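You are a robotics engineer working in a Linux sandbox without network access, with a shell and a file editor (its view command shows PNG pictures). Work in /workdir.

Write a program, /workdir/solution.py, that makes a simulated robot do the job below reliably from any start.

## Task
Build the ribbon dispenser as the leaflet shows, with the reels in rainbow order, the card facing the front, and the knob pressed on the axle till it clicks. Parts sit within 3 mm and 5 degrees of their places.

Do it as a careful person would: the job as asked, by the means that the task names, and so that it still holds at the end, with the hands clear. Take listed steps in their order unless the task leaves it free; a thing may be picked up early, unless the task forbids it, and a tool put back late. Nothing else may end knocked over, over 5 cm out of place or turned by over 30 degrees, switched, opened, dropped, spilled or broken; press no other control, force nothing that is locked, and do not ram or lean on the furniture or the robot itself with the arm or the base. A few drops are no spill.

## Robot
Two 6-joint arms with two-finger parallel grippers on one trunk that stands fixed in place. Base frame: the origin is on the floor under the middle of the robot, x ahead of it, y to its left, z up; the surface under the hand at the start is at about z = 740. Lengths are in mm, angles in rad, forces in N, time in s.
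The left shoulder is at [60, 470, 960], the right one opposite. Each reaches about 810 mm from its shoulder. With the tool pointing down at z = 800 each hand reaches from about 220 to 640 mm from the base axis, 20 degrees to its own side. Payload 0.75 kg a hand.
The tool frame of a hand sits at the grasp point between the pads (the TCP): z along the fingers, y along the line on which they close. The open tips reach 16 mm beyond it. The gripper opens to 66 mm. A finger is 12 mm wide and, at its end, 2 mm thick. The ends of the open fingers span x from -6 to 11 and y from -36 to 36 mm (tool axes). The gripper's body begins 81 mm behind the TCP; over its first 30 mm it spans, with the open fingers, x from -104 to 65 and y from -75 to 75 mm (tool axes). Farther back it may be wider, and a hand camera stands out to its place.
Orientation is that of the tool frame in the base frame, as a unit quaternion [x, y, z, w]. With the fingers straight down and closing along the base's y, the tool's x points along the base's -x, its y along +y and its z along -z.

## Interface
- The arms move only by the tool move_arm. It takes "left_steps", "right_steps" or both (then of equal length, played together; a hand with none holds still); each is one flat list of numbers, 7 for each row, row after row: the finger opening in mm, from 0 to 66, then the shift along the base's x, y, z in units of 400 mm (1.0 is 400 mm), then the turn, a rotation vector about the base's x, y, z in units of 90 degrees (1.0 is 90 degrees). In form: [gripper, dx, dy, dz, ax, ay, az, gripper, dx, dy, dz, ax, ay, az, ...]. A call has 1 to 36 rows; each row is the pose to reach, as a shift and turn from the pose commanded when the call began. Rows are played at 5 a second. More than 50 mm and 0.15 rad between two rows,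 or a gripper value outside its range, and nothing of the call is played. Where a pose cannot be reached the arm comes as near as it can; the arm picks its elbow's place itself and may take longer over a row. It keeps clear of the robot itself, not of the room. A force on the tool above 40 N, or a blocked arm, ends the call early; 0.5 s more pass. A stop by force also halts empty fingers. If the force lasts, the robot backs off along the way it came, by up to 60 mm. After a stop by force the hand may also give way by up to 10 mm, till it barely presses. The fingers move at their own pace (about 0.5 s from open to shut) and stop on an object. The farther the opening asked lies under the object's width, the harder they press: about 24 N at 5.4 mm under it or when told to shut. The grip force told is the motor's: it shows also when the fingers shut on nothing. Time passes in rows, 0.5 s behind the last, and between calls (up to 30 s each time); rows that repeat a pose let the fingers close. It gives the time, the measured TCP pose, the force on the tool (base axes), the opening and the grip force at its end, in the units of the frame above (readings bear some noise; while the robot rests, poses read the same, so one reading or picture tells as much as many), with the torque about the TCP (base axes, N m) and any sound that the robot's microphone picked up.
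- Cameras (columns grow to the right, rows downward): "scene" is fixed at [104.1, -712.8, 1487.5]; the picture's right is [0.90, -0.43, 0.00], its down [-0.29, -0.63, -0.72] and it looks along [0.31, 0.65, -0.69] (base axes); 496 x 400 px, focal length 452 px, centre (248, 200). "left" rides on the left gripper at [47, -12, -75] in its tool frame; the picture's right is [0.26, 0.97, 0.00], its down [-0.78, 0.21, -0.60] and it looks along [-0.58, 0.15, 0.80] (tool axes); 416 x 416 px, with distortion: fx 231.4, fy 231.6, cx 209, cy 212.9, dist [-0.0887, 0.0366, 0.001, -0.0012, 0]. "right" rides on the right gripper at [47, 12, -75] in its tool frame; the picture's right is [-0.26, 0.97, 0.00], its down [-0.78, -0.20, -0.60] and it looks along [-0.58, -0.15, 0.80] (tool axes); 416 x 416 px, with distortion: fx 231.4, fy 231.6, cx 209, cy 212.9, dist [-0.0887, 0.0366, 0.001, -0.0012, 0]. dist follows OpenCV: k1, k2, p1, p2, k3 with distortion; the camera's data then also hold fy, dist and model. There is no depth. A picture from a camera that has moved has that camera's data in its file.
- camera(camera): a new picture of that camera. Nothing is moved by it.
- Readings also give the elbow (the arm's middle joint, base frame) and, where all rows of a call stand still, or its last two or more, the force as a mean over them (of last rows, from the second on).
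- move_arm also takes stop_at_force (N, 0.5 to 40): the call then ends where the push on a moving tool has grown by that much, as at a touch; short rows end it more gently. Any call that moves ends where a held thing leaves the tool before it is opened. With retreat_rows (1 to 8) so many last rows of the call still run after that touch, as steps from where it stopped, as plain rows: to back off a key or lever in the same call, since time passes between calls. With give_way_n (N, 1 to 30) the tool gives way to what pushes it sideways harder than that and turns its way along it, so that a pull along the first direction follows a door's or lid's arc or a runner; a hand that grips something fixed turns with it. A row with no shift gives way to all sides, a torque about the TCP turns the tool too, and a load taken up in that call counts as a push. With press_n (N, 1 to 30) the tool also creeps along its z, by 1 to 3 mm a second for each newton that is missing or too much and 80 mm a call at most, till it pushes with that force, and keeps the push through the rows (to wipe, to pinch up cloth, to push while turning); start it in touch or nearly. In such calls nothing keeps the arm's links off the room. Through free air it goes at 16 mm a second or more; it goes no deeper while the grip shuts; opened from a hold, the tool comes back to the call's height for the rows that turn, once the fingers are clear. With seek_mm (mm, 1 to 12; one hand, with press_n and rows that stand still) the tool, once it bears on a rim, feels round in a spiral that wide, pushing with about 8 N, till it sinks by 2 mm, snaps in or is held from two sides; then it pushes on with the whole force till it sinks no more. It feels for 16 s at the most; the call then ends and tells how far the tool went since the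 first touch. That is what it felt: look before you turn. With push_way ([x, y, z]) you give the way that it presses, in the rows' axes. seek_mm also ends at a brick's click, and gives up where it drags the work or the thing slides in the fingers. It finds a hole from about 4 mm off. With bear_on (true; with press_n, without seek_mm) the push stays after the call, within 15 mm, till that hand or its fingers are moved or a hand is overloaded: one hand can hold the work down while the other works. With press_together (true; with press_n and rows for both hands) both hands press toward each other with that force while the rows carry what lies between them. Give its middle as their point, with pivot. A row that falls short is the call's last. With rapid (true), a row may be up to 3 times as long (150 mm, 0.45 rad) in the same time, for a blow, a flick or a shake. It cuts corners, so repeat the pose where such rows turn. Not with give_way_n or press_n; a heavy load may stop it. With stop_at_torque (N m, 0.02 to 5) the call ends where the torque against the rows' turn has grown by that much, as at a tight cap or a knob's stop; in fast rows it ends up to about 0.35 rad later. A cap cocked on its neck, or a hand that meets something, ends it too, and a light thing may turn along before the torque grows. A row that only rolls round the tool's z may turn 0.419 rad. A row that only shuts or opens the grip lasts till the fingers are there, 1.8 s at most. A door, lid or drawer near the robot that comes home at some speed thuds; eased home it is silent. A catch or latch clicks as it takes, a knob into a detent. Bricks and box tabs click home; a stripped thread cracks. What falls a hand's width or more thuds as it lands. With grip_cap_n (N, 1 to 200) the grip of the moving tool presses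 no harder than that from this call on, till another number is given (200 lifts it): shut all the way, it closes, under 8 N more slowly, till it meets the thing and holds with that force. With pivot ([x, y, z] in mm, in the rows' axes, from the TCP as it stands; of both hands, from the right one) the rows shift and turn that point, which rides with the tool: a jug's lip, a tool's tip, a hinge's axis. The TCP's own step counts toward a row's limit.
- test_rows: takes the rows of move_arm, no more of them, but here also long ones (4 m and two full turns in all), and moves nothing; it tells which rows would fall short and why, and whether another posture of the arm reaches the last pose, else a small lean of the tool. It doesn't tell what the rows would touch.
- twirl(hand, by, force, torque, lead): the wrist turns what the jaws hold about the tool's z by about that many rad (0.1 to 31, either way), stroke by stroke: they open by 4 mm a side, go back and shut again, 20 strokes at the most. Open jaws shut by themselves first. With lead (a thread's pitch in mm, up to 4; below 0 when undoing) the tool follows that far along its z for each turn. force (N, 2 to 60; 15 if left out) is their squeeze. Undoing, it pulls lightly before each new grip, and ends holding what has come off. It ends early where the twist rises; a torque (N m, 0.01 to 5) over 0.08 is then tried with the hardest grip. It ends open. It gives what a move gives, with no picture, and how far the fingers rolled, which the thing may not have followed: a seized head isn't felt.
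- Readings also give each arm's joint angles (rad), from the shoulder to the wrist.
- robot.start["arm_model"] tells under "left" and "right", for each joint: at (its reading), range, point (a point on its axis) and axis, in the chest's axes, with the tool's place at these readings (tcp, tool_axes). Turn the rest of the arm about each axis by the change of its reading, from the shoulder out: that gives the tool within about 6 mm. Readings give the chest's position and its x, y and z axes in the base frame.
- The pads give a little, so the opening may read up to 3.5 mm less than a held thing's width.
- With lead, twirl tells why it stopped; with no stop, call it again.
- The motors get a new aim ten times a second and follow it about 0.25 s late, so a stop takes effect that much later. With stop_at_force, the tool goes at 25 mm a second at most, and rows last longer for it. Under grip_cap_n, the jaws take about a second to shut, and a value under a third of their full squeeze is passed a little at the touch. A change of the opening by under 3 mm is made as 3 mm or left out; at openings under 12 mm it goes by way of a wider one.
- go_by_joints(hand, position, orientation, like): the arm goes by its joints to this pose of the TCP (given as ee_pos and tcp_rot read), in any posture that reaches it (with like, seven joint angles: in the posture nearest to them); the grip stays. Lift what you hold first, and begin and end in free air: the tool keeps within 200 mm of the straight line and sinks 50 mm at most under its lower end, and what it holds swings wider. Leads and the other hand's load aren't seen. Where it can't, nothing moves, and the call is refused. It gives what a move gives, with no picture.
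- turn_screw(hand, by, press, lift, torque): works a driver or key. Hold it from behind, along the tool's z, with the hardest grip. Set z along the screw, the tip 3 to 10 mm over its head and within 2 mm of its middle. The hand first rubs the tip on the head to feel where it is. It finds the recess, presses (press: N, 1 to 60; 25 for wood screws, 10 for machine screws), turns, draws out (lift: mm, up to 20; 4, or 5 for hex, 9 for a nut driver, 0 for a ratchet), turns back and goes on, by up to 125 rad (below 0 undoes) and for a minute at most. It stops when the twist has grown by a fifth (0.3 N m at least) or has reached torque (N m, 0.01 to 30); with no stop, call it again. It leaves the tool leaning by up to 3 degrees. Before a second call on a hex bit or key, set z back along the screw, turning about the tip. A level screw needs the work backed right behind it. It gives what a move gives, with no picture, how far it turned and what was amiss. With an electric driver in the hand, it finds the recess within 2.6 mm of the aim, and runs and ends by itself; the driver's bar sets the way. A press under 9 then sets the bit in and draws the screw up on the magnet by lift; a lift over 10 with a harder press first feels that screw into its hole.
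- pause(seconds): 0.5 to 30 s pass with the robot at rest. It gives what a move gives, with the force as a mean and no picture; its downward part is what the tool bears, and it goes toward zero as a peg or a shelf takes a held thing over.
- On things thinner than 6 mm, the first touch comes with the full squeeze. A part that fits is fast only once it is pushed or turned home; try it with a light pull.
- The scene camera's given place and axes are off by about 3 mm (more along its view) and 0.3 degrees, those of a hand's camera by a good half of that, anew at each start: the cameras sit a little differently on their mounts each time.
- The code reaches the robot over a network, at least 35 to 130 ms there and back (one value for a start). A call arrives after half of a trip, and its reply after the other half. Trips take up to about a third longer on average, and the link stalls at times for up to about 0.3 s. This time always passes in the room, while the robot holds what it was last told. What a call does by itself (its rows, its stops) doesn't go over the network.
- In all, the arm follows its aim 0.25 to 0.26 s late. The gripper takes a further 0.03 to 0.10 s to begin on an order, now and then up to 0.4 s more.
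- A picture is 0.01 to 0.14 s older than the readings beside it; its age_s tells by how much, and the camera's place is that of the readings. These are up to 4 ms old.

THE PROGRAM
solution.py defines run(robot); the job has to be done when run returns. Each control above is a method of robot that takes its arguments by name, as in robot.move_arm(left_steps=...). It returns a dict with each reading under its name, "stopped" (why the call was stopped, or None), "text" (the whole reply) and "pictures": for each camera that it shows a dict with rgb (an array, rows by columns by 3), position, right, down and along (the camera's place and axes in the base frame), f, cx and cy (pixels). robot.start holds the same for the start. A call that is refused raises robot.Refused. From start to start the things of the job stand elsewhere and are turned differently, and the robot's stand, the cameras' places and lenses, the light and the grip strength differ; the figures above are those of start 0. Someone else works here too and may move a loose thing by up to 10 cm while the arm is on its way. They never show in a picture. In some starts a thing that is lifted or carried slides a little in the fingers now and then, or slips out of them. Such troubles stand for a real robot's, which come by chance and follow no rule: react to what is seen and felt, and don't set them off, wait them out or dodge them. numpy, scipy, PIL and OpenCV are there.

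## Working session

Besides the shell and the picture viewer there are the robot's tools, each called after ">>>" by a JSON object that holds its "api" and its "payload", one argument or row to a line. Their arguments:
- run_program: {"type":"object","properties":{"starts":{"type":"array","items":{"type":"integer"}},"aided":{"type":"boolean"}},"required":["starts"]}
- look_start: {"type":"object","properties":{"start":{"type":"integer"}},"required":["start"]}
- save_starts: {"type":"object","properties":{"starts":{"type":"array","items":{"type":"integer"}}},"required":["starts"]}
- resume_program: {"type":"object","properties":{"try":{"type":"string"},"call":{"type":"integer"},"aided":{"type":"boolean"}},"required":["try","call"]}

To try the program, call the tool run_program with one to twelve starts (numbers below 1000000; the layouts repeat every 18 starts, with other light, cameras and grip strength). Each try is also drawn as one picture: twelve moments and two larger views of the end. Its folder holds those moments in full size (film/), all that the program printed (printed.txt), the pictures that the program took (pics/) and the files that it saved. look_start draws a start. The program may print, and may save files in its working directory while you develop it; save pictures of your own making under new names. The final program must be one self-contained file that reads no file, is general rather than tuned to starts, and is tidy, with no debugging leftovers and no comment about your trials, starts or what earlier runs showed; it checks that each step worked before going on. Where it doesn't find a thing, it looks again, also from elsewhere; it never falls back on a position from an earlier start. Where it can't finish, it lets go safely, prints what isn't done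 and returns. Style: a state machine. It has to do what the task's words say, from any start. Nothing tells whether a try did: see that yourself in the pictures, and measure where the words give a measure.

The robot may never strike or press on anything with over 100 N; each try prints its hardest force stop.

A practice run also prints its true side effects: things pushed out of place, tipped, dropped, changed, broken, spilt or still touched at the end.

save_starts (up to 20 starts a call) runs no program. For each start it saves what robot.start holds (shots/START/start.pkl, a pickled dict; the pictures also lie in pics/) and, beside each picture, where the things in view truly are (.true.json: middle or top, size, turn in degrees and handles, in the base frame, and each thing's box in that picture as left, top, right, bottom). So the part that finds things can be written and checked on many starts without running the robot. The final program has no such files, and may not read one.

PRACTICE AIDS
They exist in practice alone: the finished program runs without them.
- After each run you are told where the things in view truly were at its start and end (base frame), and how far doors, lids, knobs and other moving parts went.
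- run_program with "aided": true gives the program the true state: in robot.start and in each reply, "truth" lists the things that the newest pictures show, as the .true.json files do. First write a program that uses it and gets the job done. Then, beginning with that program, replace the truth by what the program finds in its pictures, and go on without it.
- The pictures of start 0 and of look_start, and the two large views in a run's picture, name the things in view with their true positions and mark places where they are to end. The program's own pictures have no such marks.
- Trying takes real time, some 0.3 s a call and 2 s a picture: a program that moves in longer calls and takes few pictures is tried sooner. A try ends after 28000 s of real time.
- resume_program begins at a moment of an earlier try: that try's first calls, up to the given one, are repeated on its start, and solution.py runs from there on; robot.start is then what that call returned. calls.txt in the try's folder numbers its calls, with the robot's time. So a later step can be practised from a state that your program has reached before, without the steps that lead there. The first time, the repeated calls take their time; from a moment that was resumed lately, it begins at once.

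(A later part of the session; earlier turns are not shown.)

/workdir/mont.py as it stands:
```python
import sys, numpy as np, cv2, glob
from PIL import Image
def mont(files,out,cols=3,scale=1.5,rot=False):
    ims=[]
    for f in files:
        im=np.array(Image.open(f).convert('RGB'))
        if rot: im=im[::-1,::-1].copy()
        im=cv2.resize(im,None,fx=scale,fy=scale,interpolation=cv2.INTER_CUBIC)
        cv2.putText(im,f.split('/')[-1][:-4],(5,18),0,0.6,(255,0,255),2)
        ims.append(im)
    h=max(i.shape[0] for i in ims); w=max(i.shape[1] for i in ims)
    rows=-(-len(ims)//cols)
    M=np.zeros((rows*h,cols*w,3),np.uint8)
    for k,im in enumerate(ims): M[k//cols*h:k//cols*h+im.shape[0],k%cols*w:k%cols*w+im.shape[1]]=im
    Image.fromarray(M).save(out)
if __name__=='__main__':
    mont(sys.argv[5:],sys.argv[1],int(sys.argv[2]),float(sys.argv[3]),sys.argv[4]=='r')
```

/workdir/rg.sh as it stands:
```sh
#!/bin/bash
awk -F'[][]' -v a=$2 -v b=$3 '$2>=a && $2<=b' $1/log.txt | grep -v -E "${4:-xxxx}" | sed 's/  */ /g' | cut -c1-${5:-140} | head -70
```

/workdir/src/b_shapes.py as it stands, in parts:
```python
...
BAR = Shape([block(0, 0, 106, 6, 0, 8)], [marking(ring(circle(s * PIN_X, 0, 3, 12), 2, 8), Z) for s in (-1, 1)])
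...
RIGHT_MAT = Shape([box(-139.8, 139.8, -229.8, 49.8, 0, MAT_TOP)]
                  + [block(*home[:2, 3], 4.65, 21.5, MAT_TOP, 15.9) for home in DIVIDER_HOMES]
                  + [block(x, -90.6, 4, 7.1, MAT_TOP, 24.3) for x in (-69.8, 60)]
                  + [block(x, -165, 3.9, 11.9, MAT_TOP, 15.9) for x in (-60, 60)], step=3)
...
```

```bash
cd /workdir && P=runs/044_start51/ov; ls $P | grep -E "^13[6-9]" | tr '\n' ' '; python3 - <<'E'
import glob,sys
sys.path.insert(0,'/workdir')
from mont import mont
P='runs/044_start51/ov/'
f=sorted(glob.glob(P+'1370_*BAR*'))+sorted(glob.glob(P+'1388_*'))[:1]+sorted(glob.glob(P+'1393_*'))[:1]+sorted(glob.glob(P+'1396_*'))[:1]+sorted(glob.glob(P+'1399_*'))[:1]
mont(f,'tmp/m.png',3,0.55)
E
```

```text
1364_495_STAND.jpg 1364_496_STAND.jpg 1364_497_BAR.jpg 1364_498_BAR.jpg 1370_499_STAND.jpg 1370_500_STAND.jpg 1370_501_BAR.jpg 1370_502_BAR.jpg 1388_503_STAND.jpg 1393_504_STAND.jpg 1396_505_STAND.jpg 1399_506_STAND.jpg 
```

View /workdir/tmp/m.png

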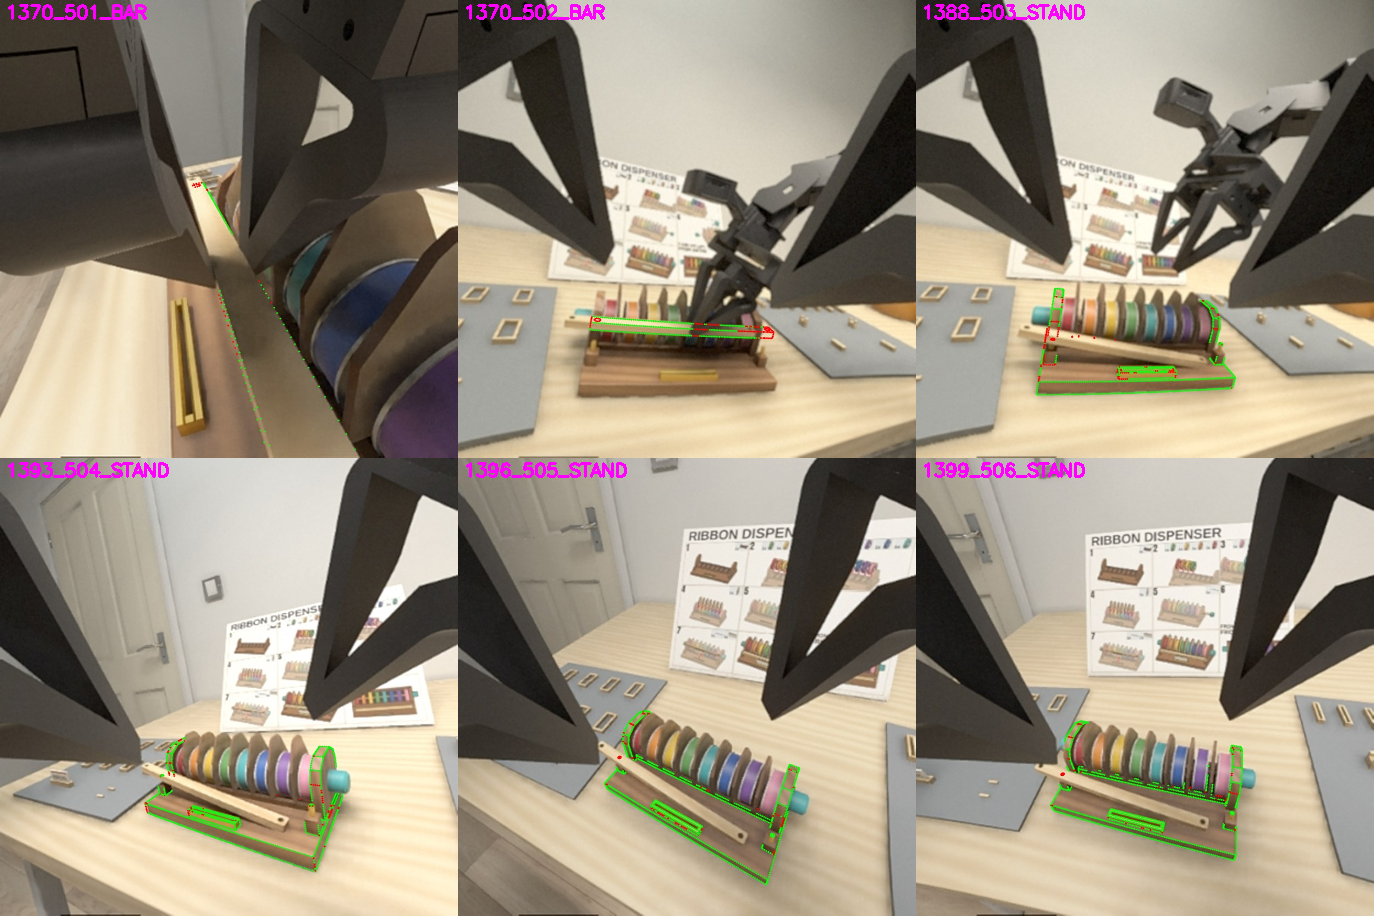

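```bash
cd /workdir && ./rg.sh runs/044_start51 1331 1345 "xxxx" 150 | cut -c1-150 ; python3 - <<'E'
import glob,sys
sys.path.insert(0,'/workdir')
from mont import mont
P='runs/044_start51/ov/'
f=[x for x in sorted(glob.glob(P+'13[345]*BAR*'))]
print(f)
mont(f[:6],'tmp/m.png',3,0.55)
E
```

```text
[1331] fit STAND score 0.85 n 561 moved [0.1 0.1 0.1] r[ 0. -0. 0.1] sd [0.4 0.3 0.4] r[0.1 0.1 0.1] 0.08s
[1331] SEATED knob left [[75 41]]
[1331] ===== choose guide bar t=1580 real 1211
[1331] ===== take guide bar t=1580 real 1211
[1332] travel left [260. 400. 990.] margin 86 err [-2. -0.2 -7.4] r[ 0.6 1.9 -0. ]
[1334] travel right [ 452.3 -298.7 822.8] margin 127 err [-7.2 -1.6 -3.1] r[-0.5 1.2 0.1]
[1336] fit RIGHT_MAT score 0.68 n 338 moved [-0.6 2.2 -0.4] r[-0. -0.1 0.1] sd [0.5 0.1 0.4] r[0.1 0.1 0.1] 0.16s
[1336] fit BAR score 0.90 n 120 moved [-0. 0.1 0.2] r[ 1.4 0.1 -0. ] sd [1.5 0.2 1.1] r[1.3 1.2 0.2] 0.02s
[1337] glide right by [ 8. 1.9 -19.8] err [-0.1 -0. -1.7] r[ 0.1 0.2 -0. ] lead [7.1 1.3 4.6] F [-8. -1.7 3.1] w 65.5
[1339] fit RIGHT_MAT score 0.79 n 301 moved [ 0.5 -0.3 -0.2] r[-0. -0.1 -0. ] sd [0.5 0.1 0.4] r[0.1 0.1 0.1] 0.11s
[1339] fit BAR score 0.91 n 141 moved [-0. -0.1 1.2] r[ 0.2 0.2 -0. ] sd [1.5 0.2 0.7] r[1.5 1. 0.1] 0.02s
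[1340] glide right by [ -0.7 -0.3 -13.1] err [3.6 0.2 1.5] r[-0. -0.6 0.3] lead [3.8 1.1 2.7] F [-3.5 -0.1 3.5] w 31.6
[1341] glide right by [-3.6 -0.2 -4.6] err [4. 0.7 2.7] r[ 0.3 -0.7 -0.1] lead [1.1 0.6 0.5] F [ 2.2 -0.7 3.6] w 31.6
[1342] glide right by [-4. -0.7 -7.3] err [3. 0.3 1.1] r[ 0.1 -0.3 -0.1] lead [0.1 0.6 0.8] F [ 1.6 -0.5 3.7] w 31.6
[1343] glide right by [-3. -0.3 -5.7] err [1.9 0.1 0.2] r[ 0.1 -0.3 -0.1] lead [-0.4 0.6 1. ] F [ 2.3 -0.1 3.6] w 31.6
[1344] glide right by [-1.9 -0.1 -4.8] err [ 0.9 -0.2 0.2] r[ 0.1 -0.2 -0.1] lead [-0.3 0.9 0.9] F [ 2.5 -0.3 2.6] w 31.6
[1345] glide right by [-0.9 0.2 -4.8] err [-1. -0.6 -1.4] r[-0.2 0.2 -0. ] lead [1.1 1.3 2.4] F [0.1 0.2 3.9] w 31.6
['runs/044_start51/ov/1336_485_BAR.jpg', 'runs/044_start51/ov/1339_487_BAR.jpg', 'runs/044_start51/ov/1352_488_BAR.jpg', 'runs/044_start51/ov/1356_490_BAR.jpg', 'runs/044_start51/ov/1358_493_BAR.jpg', 'runs/044_start51/ov/1358_494_BAR.jpg']
```

View /workdir/tmp/m.png

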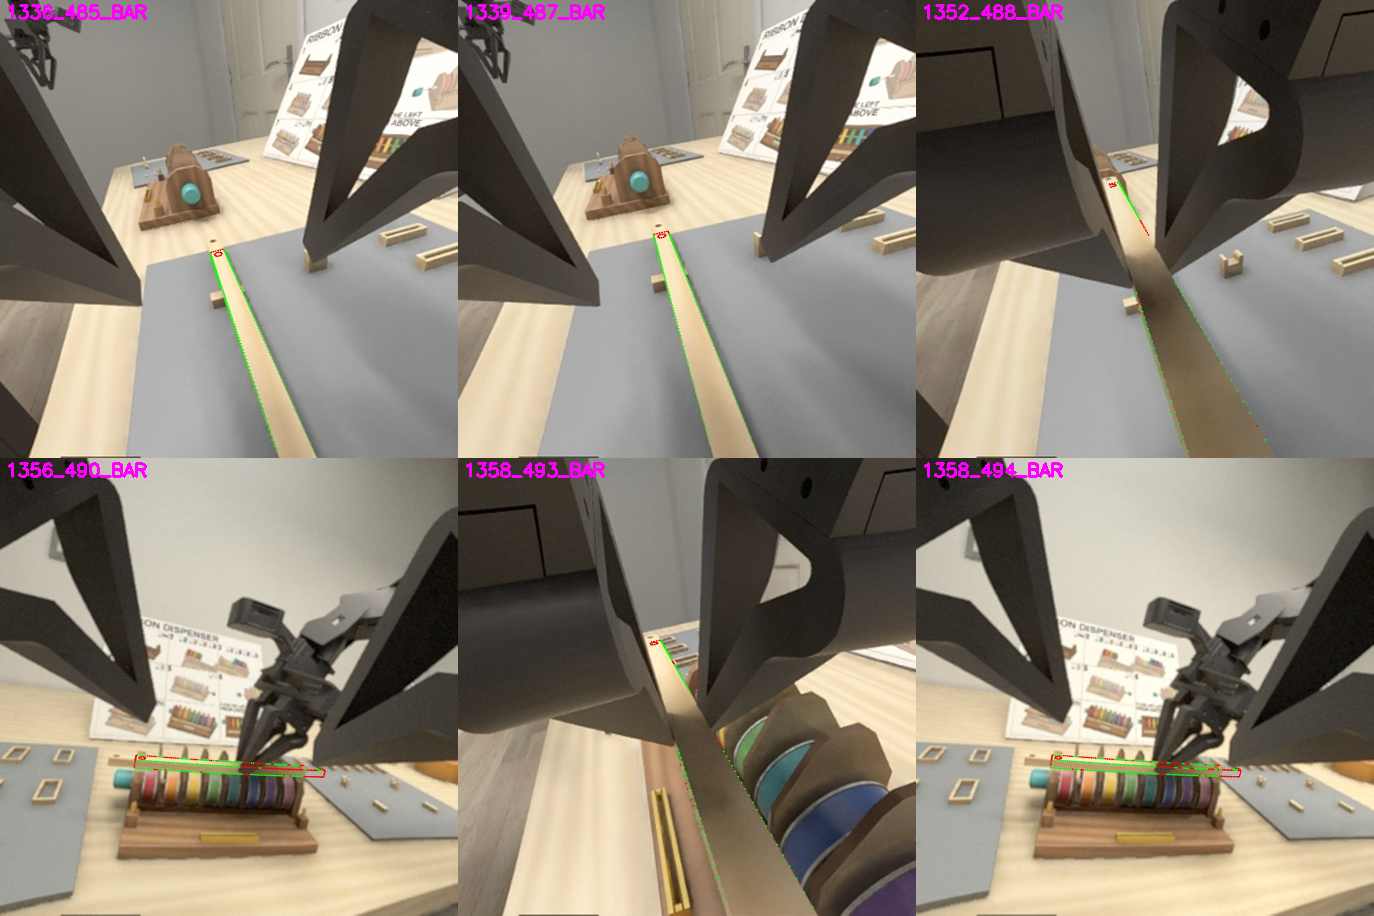

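```bash
cd /workdir && cat src/c_vision.py src/g_scene.py
```

```text
# ---------------------------------------------------------------- pictures

Edges = namedtuple('Edges', 'points along')
Fit = namedtuple('Fit', 'pose cov score count')


class Picture:
    """A camera's picture.  Its methods take poses in the camera's frame."""

    def __init__(self, data):
        self.image = np.asarray(data['rgb'], np.float32)
        self.size = np.array(self.image.shape[1::-1])
        self.focal = np.array([data['f'], data.get('fy', data['f'])])
        self.centre = np.array([data['cx'], data['cy']], float)
        self.lens = np.array(data.get('dist', np.zeros(5)), float)
        self.blocked = np.zeros(self.image.shape[:2], bool)
        self.fields = {}

    def project(self, points):
        depth = np.maximum(points[..., 2], 1)
        x, y = points[..., 0] / depth, points[..., 1] / depth
        k1, k2, p1, p2 = self.lens[:4]
        r = np.minimum(x * x + y * y, 3)
        gain = 1 + r * (k1 + k2 * r)
        return np.stack([x * gain + 2 * p1 * x * y + p2 * (r + 2 * x * x),
                         y * gain + 2 * p2 * x * y + p1 * (r + 2 * y * y)], -1) * self.focal + self.centre

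    def sample(self, pixels):
        pixels = pixels.astype(np.float32)
        return cv2.remap(self.image, pixels[..., 0], pixels[..., 1], cv2.INTER_CUBIC, borderMode=cv2.BORDER_REPLICATE)

    def block(self, clouds):
        mask = np.zeros(self.blocked.shape, np.uint8)
        for cloud in clouds:
            cv2.fillConvexPoly(mask, cv2.convexHull(np.rint(self.project(cloud)).astype(np.int32)), 1)
        self.blocked |= cv2.dilate(mask, np.ones((7, 7))) > 0

    def clear(self, points):
        """Which points lie in the picture, and not on the fingers."""
        pixels = self.project(points)
        inside = (points[..., 2] > 20) & (pixels > 5).all(-1) & (pixels < self.size - 6).all(-1)
        index = np.rint(np.clip(pixels, 0, self.size - 1)).astype(int)
        return inside & ~self.blocked[index[..., 1], index[..., 0]]

    def visible(self, members, T, others=()):
        """The edges of a group of (shape, pose in the group) that show, with the group at T."""
        bodies = [(shape, T @ place, 0.15) for shape, place in members] + [(shape, at, -1.0) for shape, at in others]
        points, along = [], []
        for shape, place in members:
            at = T @ place
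            view = inv(at)[:3, 3] - shape.points
            view /= norm(view, axis=1)[:, None]
            a, b = (shape.face1 * view).sum(1), (shape.face2 * view).sum(1)
            shown = np.where(shape.smooth, a * b < 0, np.maximum(a, b) > 0.03) & self.clear(apply(at, shape.points))
            points.append(apply(place, shape.points[shown]))
            along.append(shape.along[shown] @ place[:3, :3].T)
        points, along = np.vstack(points), np.vstack(along)
        for shape, at, skin in bodies:
            shown = ~shape.hides(inv(at)[:3, 3], apply(inv(at) @ T, points), skin)
            points, along = points[shown], along[shown]
        return Edges(points, along)

    def measure(self, edges, T, reach):
        """How far each edge lies beside its image, how much that counts, and how it changes with the pose."""
        at = apply(T, edges.points)
        pixels = self.project(at)
        tangent = (self.project(at + 0.2 * edges.along @ T[:3, :3].T) - pixels) * 5
        length = norm(tangent, axis=1)
        tangent /= length[:, None] + 1e-9
        normal = tangent[:, ::-1] * (-1, 1)
        steps = np.arange(-reach - 1.5, reach + 1.6, 0.5)
        line = pixels[:, None] + normal[:, None] * steps[:, None]
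        profile = sum(self.sample(line + tangent[:, None] * side) for side in (-1, 0, 1)) / 3
        slope = norm(profile[:, 4:] - profile[:, :-4] + profile[:, 3:-1] - profile[:, 1:-3], axis=2) / 2
        a, b, c = slope[:, :-2], slope[:, 1:-1], slope[:, 2:]
        strength = np.where((b > a) & (b >= c), b / (0.06 * norm(profile[:, 3:-3], axis=2) + 5), 0)
        offsets = steps[3:-3] + 0.5 * np.clip((a - c) / (2 * (a - 2 * b + c) - 1e-6), -0.5, 0.5)
        best = np.arange(len(at)), (np.minimum(strength, 3) * np.exp(-(offsets / reach) ** 2)).argmax(1)
        weight = np.minimum(length, 1)
        i, j = cKDTree(pixels).query_pairs(3.6, output_type='ndarray').T
        gap = np.abs(((pixels[i] - pixels[j]) * normal[i]).sum(1))
        close = (np.abs((normal[i] * normal[j]).sum(1)) > 0.95) & (gap > 0.45) & (gap < 2.2)
        weight[np.unique(np.r_[i[close], j[close]])] *= 0.3
        pull = np.stack([((self.project(at + 0.01 * axis) - pixels) * normal).sum(1) * 100 for axis in T[:3, :3].T], 1)
        return offsets[best], strength[best], weight, np.c_[np.cross(edges.points, pull), pull]

    def fit(self, edges_at, prior, cov, start=None, reaches=(5, 3, 2, 2)):
        """The likeliest pose, given the edges in the picture and a prior pose with its covariance."""
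        T, stiffness = prior if start is None else start, inv(cov)
        for reach in reaches:
            edges = edges_at(T)
            if len(edges.points) < 12:
                return Fit(T, cov, 0.0, 0)
            offset, strength, weight, J = self.measure(edges, T, reach)
            trust = weight * np.clip(strength - 0.5, 0, 1) * 4 / (1 + weight.sum() / 30)
            away, d = difference(prior, T), np.zeros(6)
            for width in reach * np.array([1, 0.6, 0.4, 0.3]):
                weighted = J.T * trust / (1 + ((offset - J @ d) / width) ** 2) ** 2
                d = np.linalg.solve(weighted @ J + stiffness, weighted @ offset - stiffness @ away)
            T = T @ motion(d)
        found = (np.abs(offset - J @ d) < 1) & (strength > 1)
        return Fit(T, inv(weighted @ J + stiffness), weight @ found / weight.sum(), weight.sum())

    def field(self, blur):
        """Edge directions as doubled angles, smeared by blur pixels."""
        if blur not in self.fields:
            smooth = cv2.GaussianBlur(self.image, (0, 0), 0.8)
            gx, gy = cv2.Sobel(smooth, -1, 1, 0) / 8, cv2.Sobel(smooth, -1, 0, 1) / 8
            doubled = np.dstack([(gx * gx - gy * gy).sum(2), (2 * gx * gy).sum(2)])
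            doubled /= (norm(doubled, axis=2) + (0.04 * norm(smooth, axis=2) + 4) ** 2)[..., None]
            doubled[self.blocked] = 0
            doubled[[0, 1, 2, 3, -1]] = doubled[:, [0, -1]] = 0
            self.fields[blur] = cv2.GaussianBlur(doubled, (0, 0), blur)
        return self.fields[blur]

    def rate(self, edges, poses, blur):
        """How well the picture's edges run along the given ones, for each of many poses."""
        field, marks = self.field(blur), []
        points, along = edges.points.astype(np.float32), edges.along.astype(np.float32)
        for some in np.array_split(poses.astype(np.float32), len(poses) // 2000 + 1):
            rotation = some[:, :3, :3].transpose(0, 2, 1)
            at, way = points @ rotation + some[:, None, :3, 3], along @ rotation
            pixels = self.project(at).astype(np.float32)
            seen = cv2.remap(field, pixels[..., 0], pixels[..., 1], cv2.INTER_LINEAR)
            u, v = (way[..., k] * at[..., 2] - way[..., 2] * at[..., k] for k in (0, 1))
            marks.append(((seen[..., 0] * (v * v - u * u) - seen[..., 1] * 2 * u * v) / (u * u + v * v + 1e-6)).mean(1))
        return np.concatenate(marks)

    def scan(self, edges, poses, count):
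        """The best few of many poses that differ from each other, each improved by small random steps."""
        marks = self.rate(edges, poses, 3)
        order = np.argsort(-marks)[:600]
        places = self.project(np.stack([apply(T, edges.points[::8]) for T in poses[order]]))
        chosen = []
        for k in range(len(order)):
            if len(chosen) < 3 * count and all(norm(places[k] - places[j], axis=1).mean() > 7 for j in chosen):
                chosen.append(k)
        best, middle = poses[order[chosen]], shift(*edges.points.mean(0))
        size = norm(edges.points - middle[:3, 3], axis=1).mean()
        for blur in (3, 2, 1.2):
            step = blur * np.median(best[:, 2, 3]) / self.focal[0] * 0.7
            moves = middle @ scattered(np.eye(4), spread(min(step / size / DEG, 6), step), 150) @ inv(middle)
            tried = best[:, None] @ moves
            marks = self.rate(edges, tried.reshape(-1, 4, 4), blur).reshape(len(best), -1)
            best = tried[np.arange(len(best)), marks.argmax(1)]
        return best[np.argsort(-marks.max(1))[:count]]


RANDOM = np.random.default_rng(0)


def scattered(T, cov, count):
    """T itself and random poses around it."""
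    d = RANDOM.standard_normal((count, 6)) @ np.linalg.cholesky(cov).T
    d[0] = 0
    moves = np.tile(np.eye(4), (count, 1, 1))
    moves[:, :3, :3], moves[:, :3, 3] = Rotation.from_rotvec(d[:, :3]).as_matrix(), d[:, 3:]
    return T @ moves


def resting(shape, count):
    """Random poses in which a shape lies over the origin: on any side but a far end, every other one leaning."""
    sides = [turn(np.pi / 2 * axis) for axis in (0 * X, Y, X, -Y, 2 * X, -X)]
    sides = [T for T in sides if np.abs(T[2, :3]) @ (shape.high - shape.low) < 100]
    for k in range(count):
        lean = RANDOM.standard_normal(3) * (k % 2) * min(0.4, 600 / shape.radius ** 2)
        T = turn(Z * RANDOM.uniform(0, 2 * np.pi)) @ turn(lean) @ sides[k // 2 % len(sides)]
        yield shift(*-apply(T, shape.middle)[:2], -apply(T, shape.points)[:, 2].min()) @ T


def thinned(edges, count):
    """A few of the edge points, spread evenly."""
    distance, chosen = np.full(len(edges.points), np.inf), [0]
    while len(chosen) < min(count, len(edges.points)):
        distance = np.minimum(distance, norm(edges.points - edges.points[chosen[-1]], axis=1))
        chosen.append(distance.argmax())
    return Edges(edges.points[chosen], edges.along[chosen])


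def top_edges(members):
    """The edges of a group that show from anywhere above it."""
    points, along = [], []
    for shape, place in members:
        up = place[2, :3]
        top = (np.maximum(shape.face1 @ up, shape.face2 @ up) > 0.7) & ~shape.smooth
        top |= shape.smooth & ((shape.face1 @ up) * (shape.face2 @ up) <= 0) & (np.abs(shape.along @ up) < 0.3)
        top &= np.abs((shape.face1 - shape.face2) @ up) + ~shape.smooth > 1e-3
        points.append(apply(place, shape.points[top]))
        along.append(shape.along[top] @ place[:3, :3].T)
    return Edges(np.vstack(points), np.vstack(along))


# ---------------------------------------------------------------- what stands where

PLACES = {'stand': STAND, 'left mat': LEFT_MAT, 'right mat': RIGHT_MAT}
REGIONS = {'stand': ([310, -230, -np.pi], [630, 210, np.pi]),
           'left mat': ([370, 100, -112 * DEG], [640, 450, -68 * DEG]),
           'right mat': ([410, -510, -112 * DEG], [680, -160, -68 * DEG])}
GOOD, SURE, SEEK_RADIUS = 0.58, 0.64, 85.0
ALONG_PADS = np.array([0, 1, 0, 1, 0, 1])


class Part:
    """A part.  It lies at a pose in its holder, which is a place or an arm, or None if it has gone astray."""

    def __init__(self, name, kind, arm, home, seat=None):
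        self.name, self.kind, self.shape, self.arm, self.seat = name, kind, kind.shape, arm, seat
        self.holder, self.at, self.cov, self.grip = arm.name + ' mat', home, None, None


class Scene:
    """Keeps track of the places and the parts, from the pictures."""

    def __init__(self, rig):
        self.rig, self.survey, self.found = rig, rig.survey, set()
        left, right = rig.arms
        self.reels = [Part('reel', REEL_KIND, left, home) for home in REEL_HOMES]
        self.dividers = [Part(f'divider {k + 1}', DIVIDER_KIND, right, home, shift(PITCH * (k - 3), AXLE_Y, AXLE_Z))
                         for k, home in enumerate(DIVIDER_HOMES)]
        self.axle = Part('axle', AXLE_KIND, right, AXLE_HOME, shift(PLATE_OUT, AXLE_Y, AXLE_Z))
        self.knob = Part('knob', KNOB_KIND, left, KNOB_HOME, shift(-PLATE_OUT, AXLE_Y, AXLE_Z))
        self.bar = Part('guide bar', BAR_KIND, right, BAR_HOME, shift(0, PIN_Y, POST_TOP))
        self.card = Part('card', CARD_KIND, left, CARD_HOME, shift(0, SLOT_Y, DECK))
        self.parts = self.reels + self.dividers + [self.axle, self.knob, self.bar, self.card]

    def frame(self, holder):
        return np.eye(4) if holder is None else holder.hand if isinstance(holder, Arm) else self.survey.place(holder)

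    def pose(self, part):
        return self.frame(part.holder) @ part.at

    def grasp(self, part, arm, grip):
        """Notes that the fingers have closed on a part, which squares it between them."""
        off = difference(np.eye(4), part.kind.like(inv(arm.hand) @ self.pose(part), inv(grip.hold)) @ grip.hold)
        part.holder, part.arm, part.at, part.grip = arm, arm, motion(off * ALONG_PADS) @ inv(grip.hold), grip
        part.cov, arm.load = carried(spread(0.35, 0.5), part.at), apply(part.at, part.shape.corners)

    def leave(self, part, holder):
        """Notes that a part has been left in a place, or nobody knows where."""
        part.holder, part.at, part.arm.load = holder, inv(self.frame(holder)) @ self.pose(part), NO_LOAD

    def obstacles(self, camera, parts=(), place=None):
        """All but some parts and a place, in the frame of a camera."""
        things = [(TRUNK, np.eye(4))] + [(PLACES[name], self.survey.place(name)) for name in self.found if name != place]
        things += [(p.shape, self.pose(p)) for p in self.parts
                   if p not in parts and (p.holder in self.found or isinstance(p.holder, Arm))]
        return [(shape, inv(camera) @ T) for shape, T in things]

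    def room(self, points, radii=0.0):
        """The least gap between some balls and the table or the things on it."""
        gaps = [points[:, 2] - TABLE]
        for shape, T in self.obstacles(np.eye(4), [part for part in self.parts if isinstance(part.holder, Arm)]):
            if (norm(points - apply(T, shape.middle), axis=1) - radii).min() < shape.radius + 20:
                gaps.append(shape.distance(apply(inv(T), points)))
        return (np.min(gaps, 0) - radii).min()

    def group(self, name):
        """A place with the parts that help to find it."""
        parts = [p for p in self.parts if p.holder == name != 'stand']
        return parts, [(PLACES[name], np.eye(4))] + [(p.shape, p.at) for p in parts]

    def locate(self, arm, picture, name):
        """Finds a place near where it is expected.  True if it is there."""
        parts, members = self.group(name)
        others = self.obstacles(arm.camera, parts, name)
        prior, cov = self.survey.expect(arm, name)
        fit = match(picture, members, others, prior, cov, 40)
        if fit.score > GOOD:
            self.survey.absorb(arm, name, prior, cov, fit)
        return fit.score > GOOD

    def search(self, arm, picture, name):
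        """Finds a place anywhere in its region.  True if it is in the picture."""
        parts, members = self.group(name)
        camera = arm.camera
        low, high = REGIONS[name]
        places = flat_pose(*RANDOM.uniform(low, high, (90000 if name == 'stand' else 40000, 3)).T, HEIGHTS[name])
        loaded = [(part.shape, part.at) for part in self.parts if part.holder == name and part not in parts]
        others = self.obstacles(arm.camera, [part for part in self.parts if part.holder == name], name)
        before, fits = (self.survey.x.copy(), self.survey.P.copy()), []
        for start in picture.scan(thinned(top_edges(members + loaded), 140), inv(camera) @ places, 6):
            self.survey.put(name, camera @ start, 25, 10)
            prior, cov = self.survey.expect(arm, name)
            fit = picture.fit(lambda T: picture.visible(members, T, others + [(shape, T @ at) for shape, at in loaded]),
                              prior, cov, start, (7, 5, 3, 2, 2))
            fits.append((fit.score * (fit.count > 100), start, prior, cov, fit))
        score, start, prior, cov, fit = max(fits, key=lambda entry: entry[0])
        self.survey.x, self.survey.P = before
        if score > SURE:
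            self.survey.put(name, camera @ start, 25, 10)
            self.survey.absorb(arm, name, prior, cov, fit)
            self.found.add(name)
        return score > SURE

    def hunt(self, part, shots, spot):
        """Finds a part that lies anyhow round a spot, in pictures with their cameras' poses.  True if it is there."""
        members = [(part.shape, np.eye(4))]
        ends = [np.eye(4), about(part.shape.middle, Z * np.pi)][:2 - part.kind.flips]
        twins = cKDTree([apply(self.pose(p), p.shape.middle) for p in self.parts if p.shape is part.shape and p is not part]
                        or [np.zeros(3)])
        grid = np.mgrid[-SEEK_RADIUS:SEEK_RADIUS:4, -SEEK_RADIUS:SEEK_RADIUS:4].reshape(2, -1).T
        places = flat_pose(*(grid + spot[:2]).T, np.zeros(len(grid)), TABLE + MAT_TOP)
        views = [(camera, picture, self.obstacles(camera, [part])) for camera, picture in shots]
        finds = []
        for k, (camera, picture, _) in enumerate(views):
            leads = []
            for rest in resting(part.shape, 120 if part.kind.spins and part.kind.flips else 480):
                edges = thinned(picture.visible(members, inv(camera) @ shift(*spot[:2], TABLE + MAT_TOP) @ rest), 40)
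                poses = places @ rest
                poses = inv(camera) @ poses[twins.query(poses[:, :3] @ np.r_[part.shape.middle, 1])[0] > 20]
                if len(edges.points) > 20:
                    marks = picture.rate(edges, poses, 3)
                    leads.append((marks.max(), poses[marks.argmax()], edges))
            leads = [camera @ picture.scan(edges, T[None], 1)[0] for _, T, edges in sorted(leads, key=lambda lead: -lead[0])[:12]]
            for T in [lead @ end for lead in leads for end in ends]:
                cov, fits = spread(10, 8), []
                for at, image, others in views[k:] + views[:k]:
                    fits.append(match(image, members, others, inv(at) @ T, cov, 20))
                    if fits[0].score < GOOD:
                        break
                    if fits[-1].score > GOOD:
                        T, cov = at @ fits[-1].pose, fits[-1].cov + spread(0.5, 1)
                if twins.query(apply(T, part.shape.middle))[0] > 14 and apply(T, part.shape.points)[:, 2].min() > TABLE - 6:
                    finds.append((np.mean(sorted([0, 0] + [fit.score for fit in fits])[-2:]), T))
        score, T = max(finds, key=lambda find: find[0], default=(0, None))
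        if score > SURE:
            part.at = T
        return score > SURE

    def compare(self, arm, picture, part, rests):
        """How well a part shows at each of some poses in the stand, as a list of one; empty if it is hidden."""
        members, others = [(CROWN if part.shape is DIVIDER else part.shape, np.eye(4))], self.obstacles(arm.camera, [part])
        fits = [picture.fit(lambda T: picture.visible(members, T, others), inv(arm.camera) @ self.frame('stand') @ rest,
                            spread([0.8, 1.3, 0.8], 0.9), None, (3, 2)) for rest in rests]
        return [[fit.score for fit in fits]] if fits[0].count > 12 else []

    def inspect(self, arm, picture, part, cov):
        """Finds a part near where it is expected, and notes its pose.  True if it is there."""
        camera = arm.camera
        fit = match(picture, [(part.shape, np.eye(4))], self.obstacles(arm.camera, [part]), inv(camera) @ self.pose(part), cov, 12)
        if fit.score > GOOD:
            part.at, part.cov = inv(self.frame(part.holder)) @ camera @ fit.pose, fit.cov
        return fit.score > GOOD

    def inspect_held(self, arm, picture, part, turns=0.6, shifts=0.6):
        """Finds a part in the fingers, where it may have slid along the pads by so many degrees and mm."""
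        across = 0.05 if arm is part.holder else 0.6
        cov = part.cov + carried(spread([across, turns, across], [shifts, across, shifts]), part.at)
        before = part.at
        found = self.inspect(arm, picture, part, cov)
        if found and arm is not part.holder:
            part.at = motion(difference(np.eye(4), part.at @ inv(before)) * ALONG_PADS) @ before
            part.cov = carried(spread(0.3, 0.3), part.at)
        return found

    def follow(self, part, near, far):
        """Finds a part in the fingers in pictures from that hand and from the other.  The far one must not spoil the near fit."""
        arm, members = part.arm, [(part.shape, np.eye(4))]
        others = self.obstacles(arm.camera, [part])

        def score():
            return near.fit(lambda T: near.visible(members, T, others), inv(arm.mount) @ part.at, spread(0.5, 0.5), None, (2, 2)).score

        if not self.inspect_held(arm, near, part):
            self.inspect_held(arm, near, part, 8, 5)
        at, cov, before = part.at, part.cov, score()
        if self.inspect_held(arm.other, far, part) and score() < before - 0.15:
            log('REJECT', before, score())
            part.at, part.cov = at, cov

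    def ribbon_colour(self, arm, picture, reel):
        """The mean colour of what shows of a reel's ribbon, as a list of one; empty if too little shows."""
        around = np.vstack([ring(circle(0, 0, 24.2, 48), 0, x) for x in (-3, 0, 3)])
        T = inv(arm.camera) @ self.pose(reel)
        points = apply(T, around)
        outward = (around * (0, 1, 1)) @ T[:3, :3].T / 24.2
        shown = picture.clear(points) & (dot(outward, points) < -0.5 * norm(points, axis=1))
        for shape, at in self.obstacles(arm.camera, [reel]):
            shown &= ~shape.hides(inv(at)[:3, 3], apply(inv(at), points), -2.0)
        return [np.median(picture.sample(picture.project(points[shown])[None])[0], 0)] if shown.sum() > 12 else []


def match(picture, members, others, prior, cov, least):
    """Fits a group to a picture, starting from several poses if need be.  Too few edges give no score."""
    def edges_at(T):
        return picture.visible(members, T, others)

    def scored(start):
        fit = picture.fit(edges_at, prior, cov, start)
        return fit._replace(score=fit.score * (fit.count >= least))

    best = scored(prior)
    edges = edges_at(prior)
    if best.score < 0.8 and len(edges.points) >= least:
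        starts = picture.scan(thinned(edges, 120), scattered(prior, cov * 1.5, 4000), 3)
        best = max([best] + [scored(start) for start in starts], key=lambda fit: fit.score)
    return best
```

```bash
cd /workdir && grep -E "=====|REPLY|TROUBLE" runs/044_start51/log.txt | awk -F'[][]' '$2>=930 && $2<=1170' | cut -c1-130; ls runs/044_start51/ov | grep RIGHT_MAT | tail -22 | tr '\n' ' '
```

```text
[936] ===== choose divider 7 t=1129 real 757
[936] ===== put divider 7 t=1129 real 757
[966] ===== let_go divider 7 t=1159 real 786
[970] ===== confirm divider 7 t=1165 real 791
[972] ===== choose axle t=1166 real 792
[972] ===== take axle t=1166 real 792
[993] ===== choose axle t=1192 real 807
[993] ===== thread axle t=1192 real 807
[1021] TROUBLE the axle does not come to its hole
[1021] ===== recover axle t=1222 real 838
[1042] ===== choose axle t=1259 real 868
[1042] ===== thread axle t=1259 real 868
[1086] TROUBLE the stand is not where it was
[1086] ===== recover axle t=1303 real 925
[1103] ===== choose axle t=1336 real 968
[1103] ===== drag_stand axle t=1336 real 968
[1132] ===== choose axle t=1370 real 1004
[1132] ===== thread axle t=1370 real 1004
0566_202_RIGHT_MAT.jpg 0649_224_RIGHT_MAT.jpg 0652_226_RIGHT_MAT.jpg 0707_244_RIGHT_MAT.jpg 0710_246_RIGHT_MAT.jpg 0766_265_RIGHT_MAT.jpg 0769_267_RIGHT_MAT.jpg 0863_290_RIGHT_MAT.jpg 0866_292_RIGHT_MAT.jpg 0920_310_RIGHT_MAT.jpg 0923_312_RIGHT_MAT.jpg 0977_330_RIGHT_MAT.jpg 0980_332_RIGHT_MAT.jpg 1040_349_RIGHT_MAT.jpg 1101_387_RIGHT_MAT.jpg 1336_484_RIGHT_MAT.jpg 1339_486_RIGHT_MAT.jpg 1416_509_RIGHT_MAT.jpg 1453_516_RIGHT_MAT.jpg 1490_523_RIGHT_MAT.jpg 1525_530_RIGHT_MAT.jpg 1562_537_RIGHT_MAT.jpg 
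```

```bash
cd /workdir && python3 - <<'E'
import glob,sys
sys.path.insert(0,'/workdir')
from mont import mont
P='runs/044_start51/ov/'
f=[sorted(glob.glob(P+k+'*RIGHT_MAT*'))[0] for k in ('00','0920','0977','1040','1101','1336')]
mont(f,'tmp/m.png',3,0.55)
E
./rg.sh runs/044_start51 993 1086 "fit AXLE|glide" 130
```

```text
[993] ===== choose axle t=1192 real 807
[993] ===== thread axle t=1192 real 807
[994] travel right [ 585.4 -382.9 834.2] margin 54 err [-4.6 -1.2 -6.9] r[ 0.1 1. -0.2]
[995] travel left [428.8 -3. 918.6] margin 18 err [ 0.3 5.8 -9.5] r[1.1 0.9 0.6]
[997] fit STAND score 0.84 n 879 moved [-0.2 -0.9 -0. ] r[ 0. 0. -0.] sd [0.2 0.3 0.3] r[0.1 0.1 0.2] 0.08s
[998] travel left [433.1 -49.9 945.9] margin 29 err [ 0.6 3.5 -10.8] r[1. 0.6 0.3]
[1000] fit STAND score 0.86 n 987 moved [0.7 0.1 0. ] r[ 0. -0. 0.1] sd [0.2 0.3 0.3] r[0.1 0.1 0.2] 0.13s
[1002] fit STAND score 0.91 n 55 moved [-0.7 0.6 0.2] r[ 0. 0. -0.2] sd [1.4 0.4 0.6] r[0.1 0.1 0.2] 0.04s
[1002] fit STAND score 0.88 n 1017 moved [ 0.6 -0.4 -0. ] r[-0. -0. 0.1] sd [0.2 0.3 0.3] r[0.1 0.1 0.1] 0.09s
[1011] fit STAND score 0.96 n 102 moved [-0.1 0.6 -0.2] r[ 0. -0. 0.1] sd [0.8 0.6 0.3] r[0.1 0.1 0.3] 0.04s
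[1011] fit STAND score 0.88 n 966 moved [-0. 0. 0.1] r[0. 0. 0.] sd [0.2 0.2 0.3] r[0.1 0.1 0.1] 0.11s
[1011] DOCK 9 21.9 [-0. 0.6 2.6]
[1012] DOCK 7 15.0 [ 0. -1.3 2. ]
[1013] DOCK 5.5 11.2 [ 0. -3.2 2.1]
[1014] DOCK 4.5 8.4 [ 0. -2.4 1.6]
[1015] DOCK 3.5 3.9 [ 0. -1.4 0.6]
[1016] DOCK 3 3.6 [ 0. -1.5 0.5]
[1017] DOCK 2.5 3.3 [ 0. -0.5 1.4]
[1018] DOCK 2.5 3.3 [-0. -1. 1.2]
[1019] DOCK 2.5 3.1 [0. 0.5 1.4]
[1020] DOCK -1.5 3.3 [0. 0.6 1.6]
[1021] DOCK -5 2.4 [0. 0.9 2.7]
[1021] TROUBLE the axle does not come to its hole
[1021] ===== recover axle t=1222 real 838
[1022] travel left [260. 400. 990.] margin 86 err [ 1.3 2. -3.8] r[ 0.3 0.7 -0.1]
[1026] travel right [ 260. -400. 990.] margin 86 err [ 0.7 0.4 -4.2] r[-0.3 1.2 0.1]
[1028] travel left [473.8 48.4 975. ] margin 24 err [ -3.8 2.7 -11.8] r[1. 1. 0.3]
[1030] fit STAND score 0.81 n 621 moved [-14.1 -0.4 -0.1] r[0. 0. 0.1] sd [0.3 0.2 0.4] r[0.1 0.1 0.1] 0.71s
[1031] travel left [260. 400. 990.] margin 86 err [ 2.5 -0.8 -3.9] r[ 0.3 1. -0.3]
[1033] travel left [450.3 280. 946.1] margin 148 err [-3.5 2.8 -7.4] r[0.5 1. 0.3]
[1035] fit LEFT_MAT score 0.94 n 626 moved [-0.9 0.3 0.2] r[-0. -0. 0.] sd [0.2 0.2 0.3] r[0.1 0.1 0.1] 0.09s
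[1036] travel left [260. 400. 990.] margin 86 err [ 0.9 -3.1 -3.5] r[ 0.3 0.9 -0.3]
[1038] travel right [ 429.8 -335.3 955. ] margin 138 err [-7.9 -1.1 -6.3] r[-0.3 1. 0. ]
[1040] fit RIGHT_MAT score 0.91 n 571 moved [0.1 0.6 0.1] r[ 0. -0. 0.] sd [0.3 0.2 0.5] r[0.1 0.1 0.1] 0.04s
[1041] travel right [ 260. -400. 990.] margin 86 err [ 0.4 1.5 -1.5] r[-0.3 0.7 0.1]
[1042] ===== choose axle t=1259 real 868
[1042] ===== thread axle t=1259 real 868
[1043] travel right [ 585.1 -354.4 831. ] margin 54 err [-6.3 -0.6 -9.3] r[-0.2 1.3 -0. ]
[1044] travel left [426.7 9.1 918.6] margin 16 err [ -1.5 4.5 -10.4] r[1.2 0.6 0.4]
[1046] fit STAND score 0.87 n 859 moved [ 0.3 -0.5 0.2] r[ 0. -0. 0.1] sd [0.2 0.3 0.3] r[0.1 0.1 0.2] 0.12s
[1048] fit STAND score 0.95 n 72 moved [-0.6 0.7 0.1] r[ 0. 0. -0.1] sd [1.3 0.5 0.6] r[0.1 0.1 0.2] 0.05s
[1048] fit STAND score 0.85 n 873 moved [ 0.4 -0.6 0. ] r[-0. -0. 0.1] sd [0.2 0.3 0.3] r[0.1 0.1 0.2] 0.07s
[1056] fit STAND score 0.87 n 59 moved [-0.3 0.3 0.9] r[0. 0.1 0.1] sd [0.8 0.7 0.4] r[0.1 0.1 0.3] 0.03s
[1056] fit STAND score 0.85 n 854 moved [ 0. -0.2 -0. ] r[-0. 0. -0.1] sd [0.2 0.3 0.3] r[0.1 0.1 0.2] 0.13s
[1056] DOCK 9 25.6 [ 0. -1.9 1.7]
[1057] DOCK 7 16.5 [-0. -5.6 4.8]
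[1058] DOCK 5.5 10.9 [ 0. -3.8 2.2]
[1059] DOCK 4.5 9.0 [-0. -3.5 0.9]
[1060] DOCK 3.5 5.1 [ 0. -1.3 0.2]
[1061] DOCK 3 4.9 [ 0. -0.9 1.2]
[1062] DOCK 2.5 1.7 [ 0. -0.1 -0.5]
[1062] DOCK 2.5 1.7 [ 0. -0.1 -0.5]
[1062] DOCK 2.5 1.7 [ 0. -0.1 -0.5]
[1062] DOCK -1.5 1.7 [ 0. -0.1 -0.5]
[1063] DOCK -5 -1.5 [-0. 1.1 -1.4]
[1068] fit STAND score 0.70 n 59 moved [-5.2 -4. 0.3] r[ 0. 0. -0.4] sd [2.6 2.3 0.4] r[0.1 0.1 1.2] 0.12s
[1068] fit STAND score 0.39 n 785 moved [-1.5 1.5 0.3] r[ 0.1 -0. -0.2] sd [0.3 0.4 0.4] r[0.1 0.1 0.3] 0.25s
[1068] TIP 9 [-4.1 4. -0.1] stand [543.4 2.9 741.6] r[ 0. 0. -87.7]
[1074] fit STAND score 0.68 n 62 moved [-7.1 -6.1 0.3] r[ 0. 0. -0.7] sd [2.8 3.1 0.4] r[0.1 0.1 1.7] 0.15s
[1074] fit STAND score 0.34 n 629 moved [-9.1 2. 0.3] r[ 0.1 0. -0. ] sd [0.7 0.4 0.4] r[0.1 0.1 0.3] 0.32s
[1074] TIP 22.10369110880788 [-16.7 4.4 -1.8] stand [537.3 9.7 741.6] r[ 0. 0. -88.4]
[1080] fit STAND score 0.56 n 50 moved [-3.1 -4.9 0. ] r[-0. 0. -1.] sd [3.8 3.8 0.4] r[0.1 0.1 2.1] 0.25s
[1080] fit STAND score 0.30 n 740 moved [-6.5 -0.6 0. ] r[0. 0. 0.3] sd [0.4 0.5 0.4] r[0.1 0.1 0.4] 0.41s
[1080] fit STAND score 0.60 n 50 moved [-3.6 -4.8 -0. ] r[-0. 0. -0.8] sd [3.3 4.7 0.4] r[0.1 0.1 2.7] 0.20s
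[1080] fit STAND score 0.18 n 654 moved [-1.2 1.5 0. ] r[ 0. 0. -0.8] sd [0.4 0.5 0.4] r[0.1 0.1 0.4] 0.32s
[1080] TIP 34.737397570793064 [-31.8 5.6 1.4] stand [532.4 13.2 741.6] r[ 0. 0. -89.2]
[1086] fit STAND score 0.42 n 52 moved [ 1.4 -4.6 -0.9] r[-0. -0.1 -1.3] sd [3.1 5.2 0.4] r[0.1 0.1 2.9] 0.32s
[1086] fit STAND score 0.25 n 714 moved [ 0.2 -1.7 -0. ] r[-0. -0. 0.6] sd [0.4 0.6 0.4] r[0.1 0.1 0.4] 0.36s
[1086] fit STAND score 0.40 n 44 moved [ 2.1 -9.5 -0.8] r[-0. -0.1 -2.9] sd [3.9 6. 0.4] r[0.1 0.1 3.3] 0.14s
[1086] fit STAND score 0.25 n 715 moved [ 0.2 -1.7 -0. ] r[-0. -0. 0.6] sd [0.4 0.6 0.4] r[0.1 0.1 0.4] 0.31s
```

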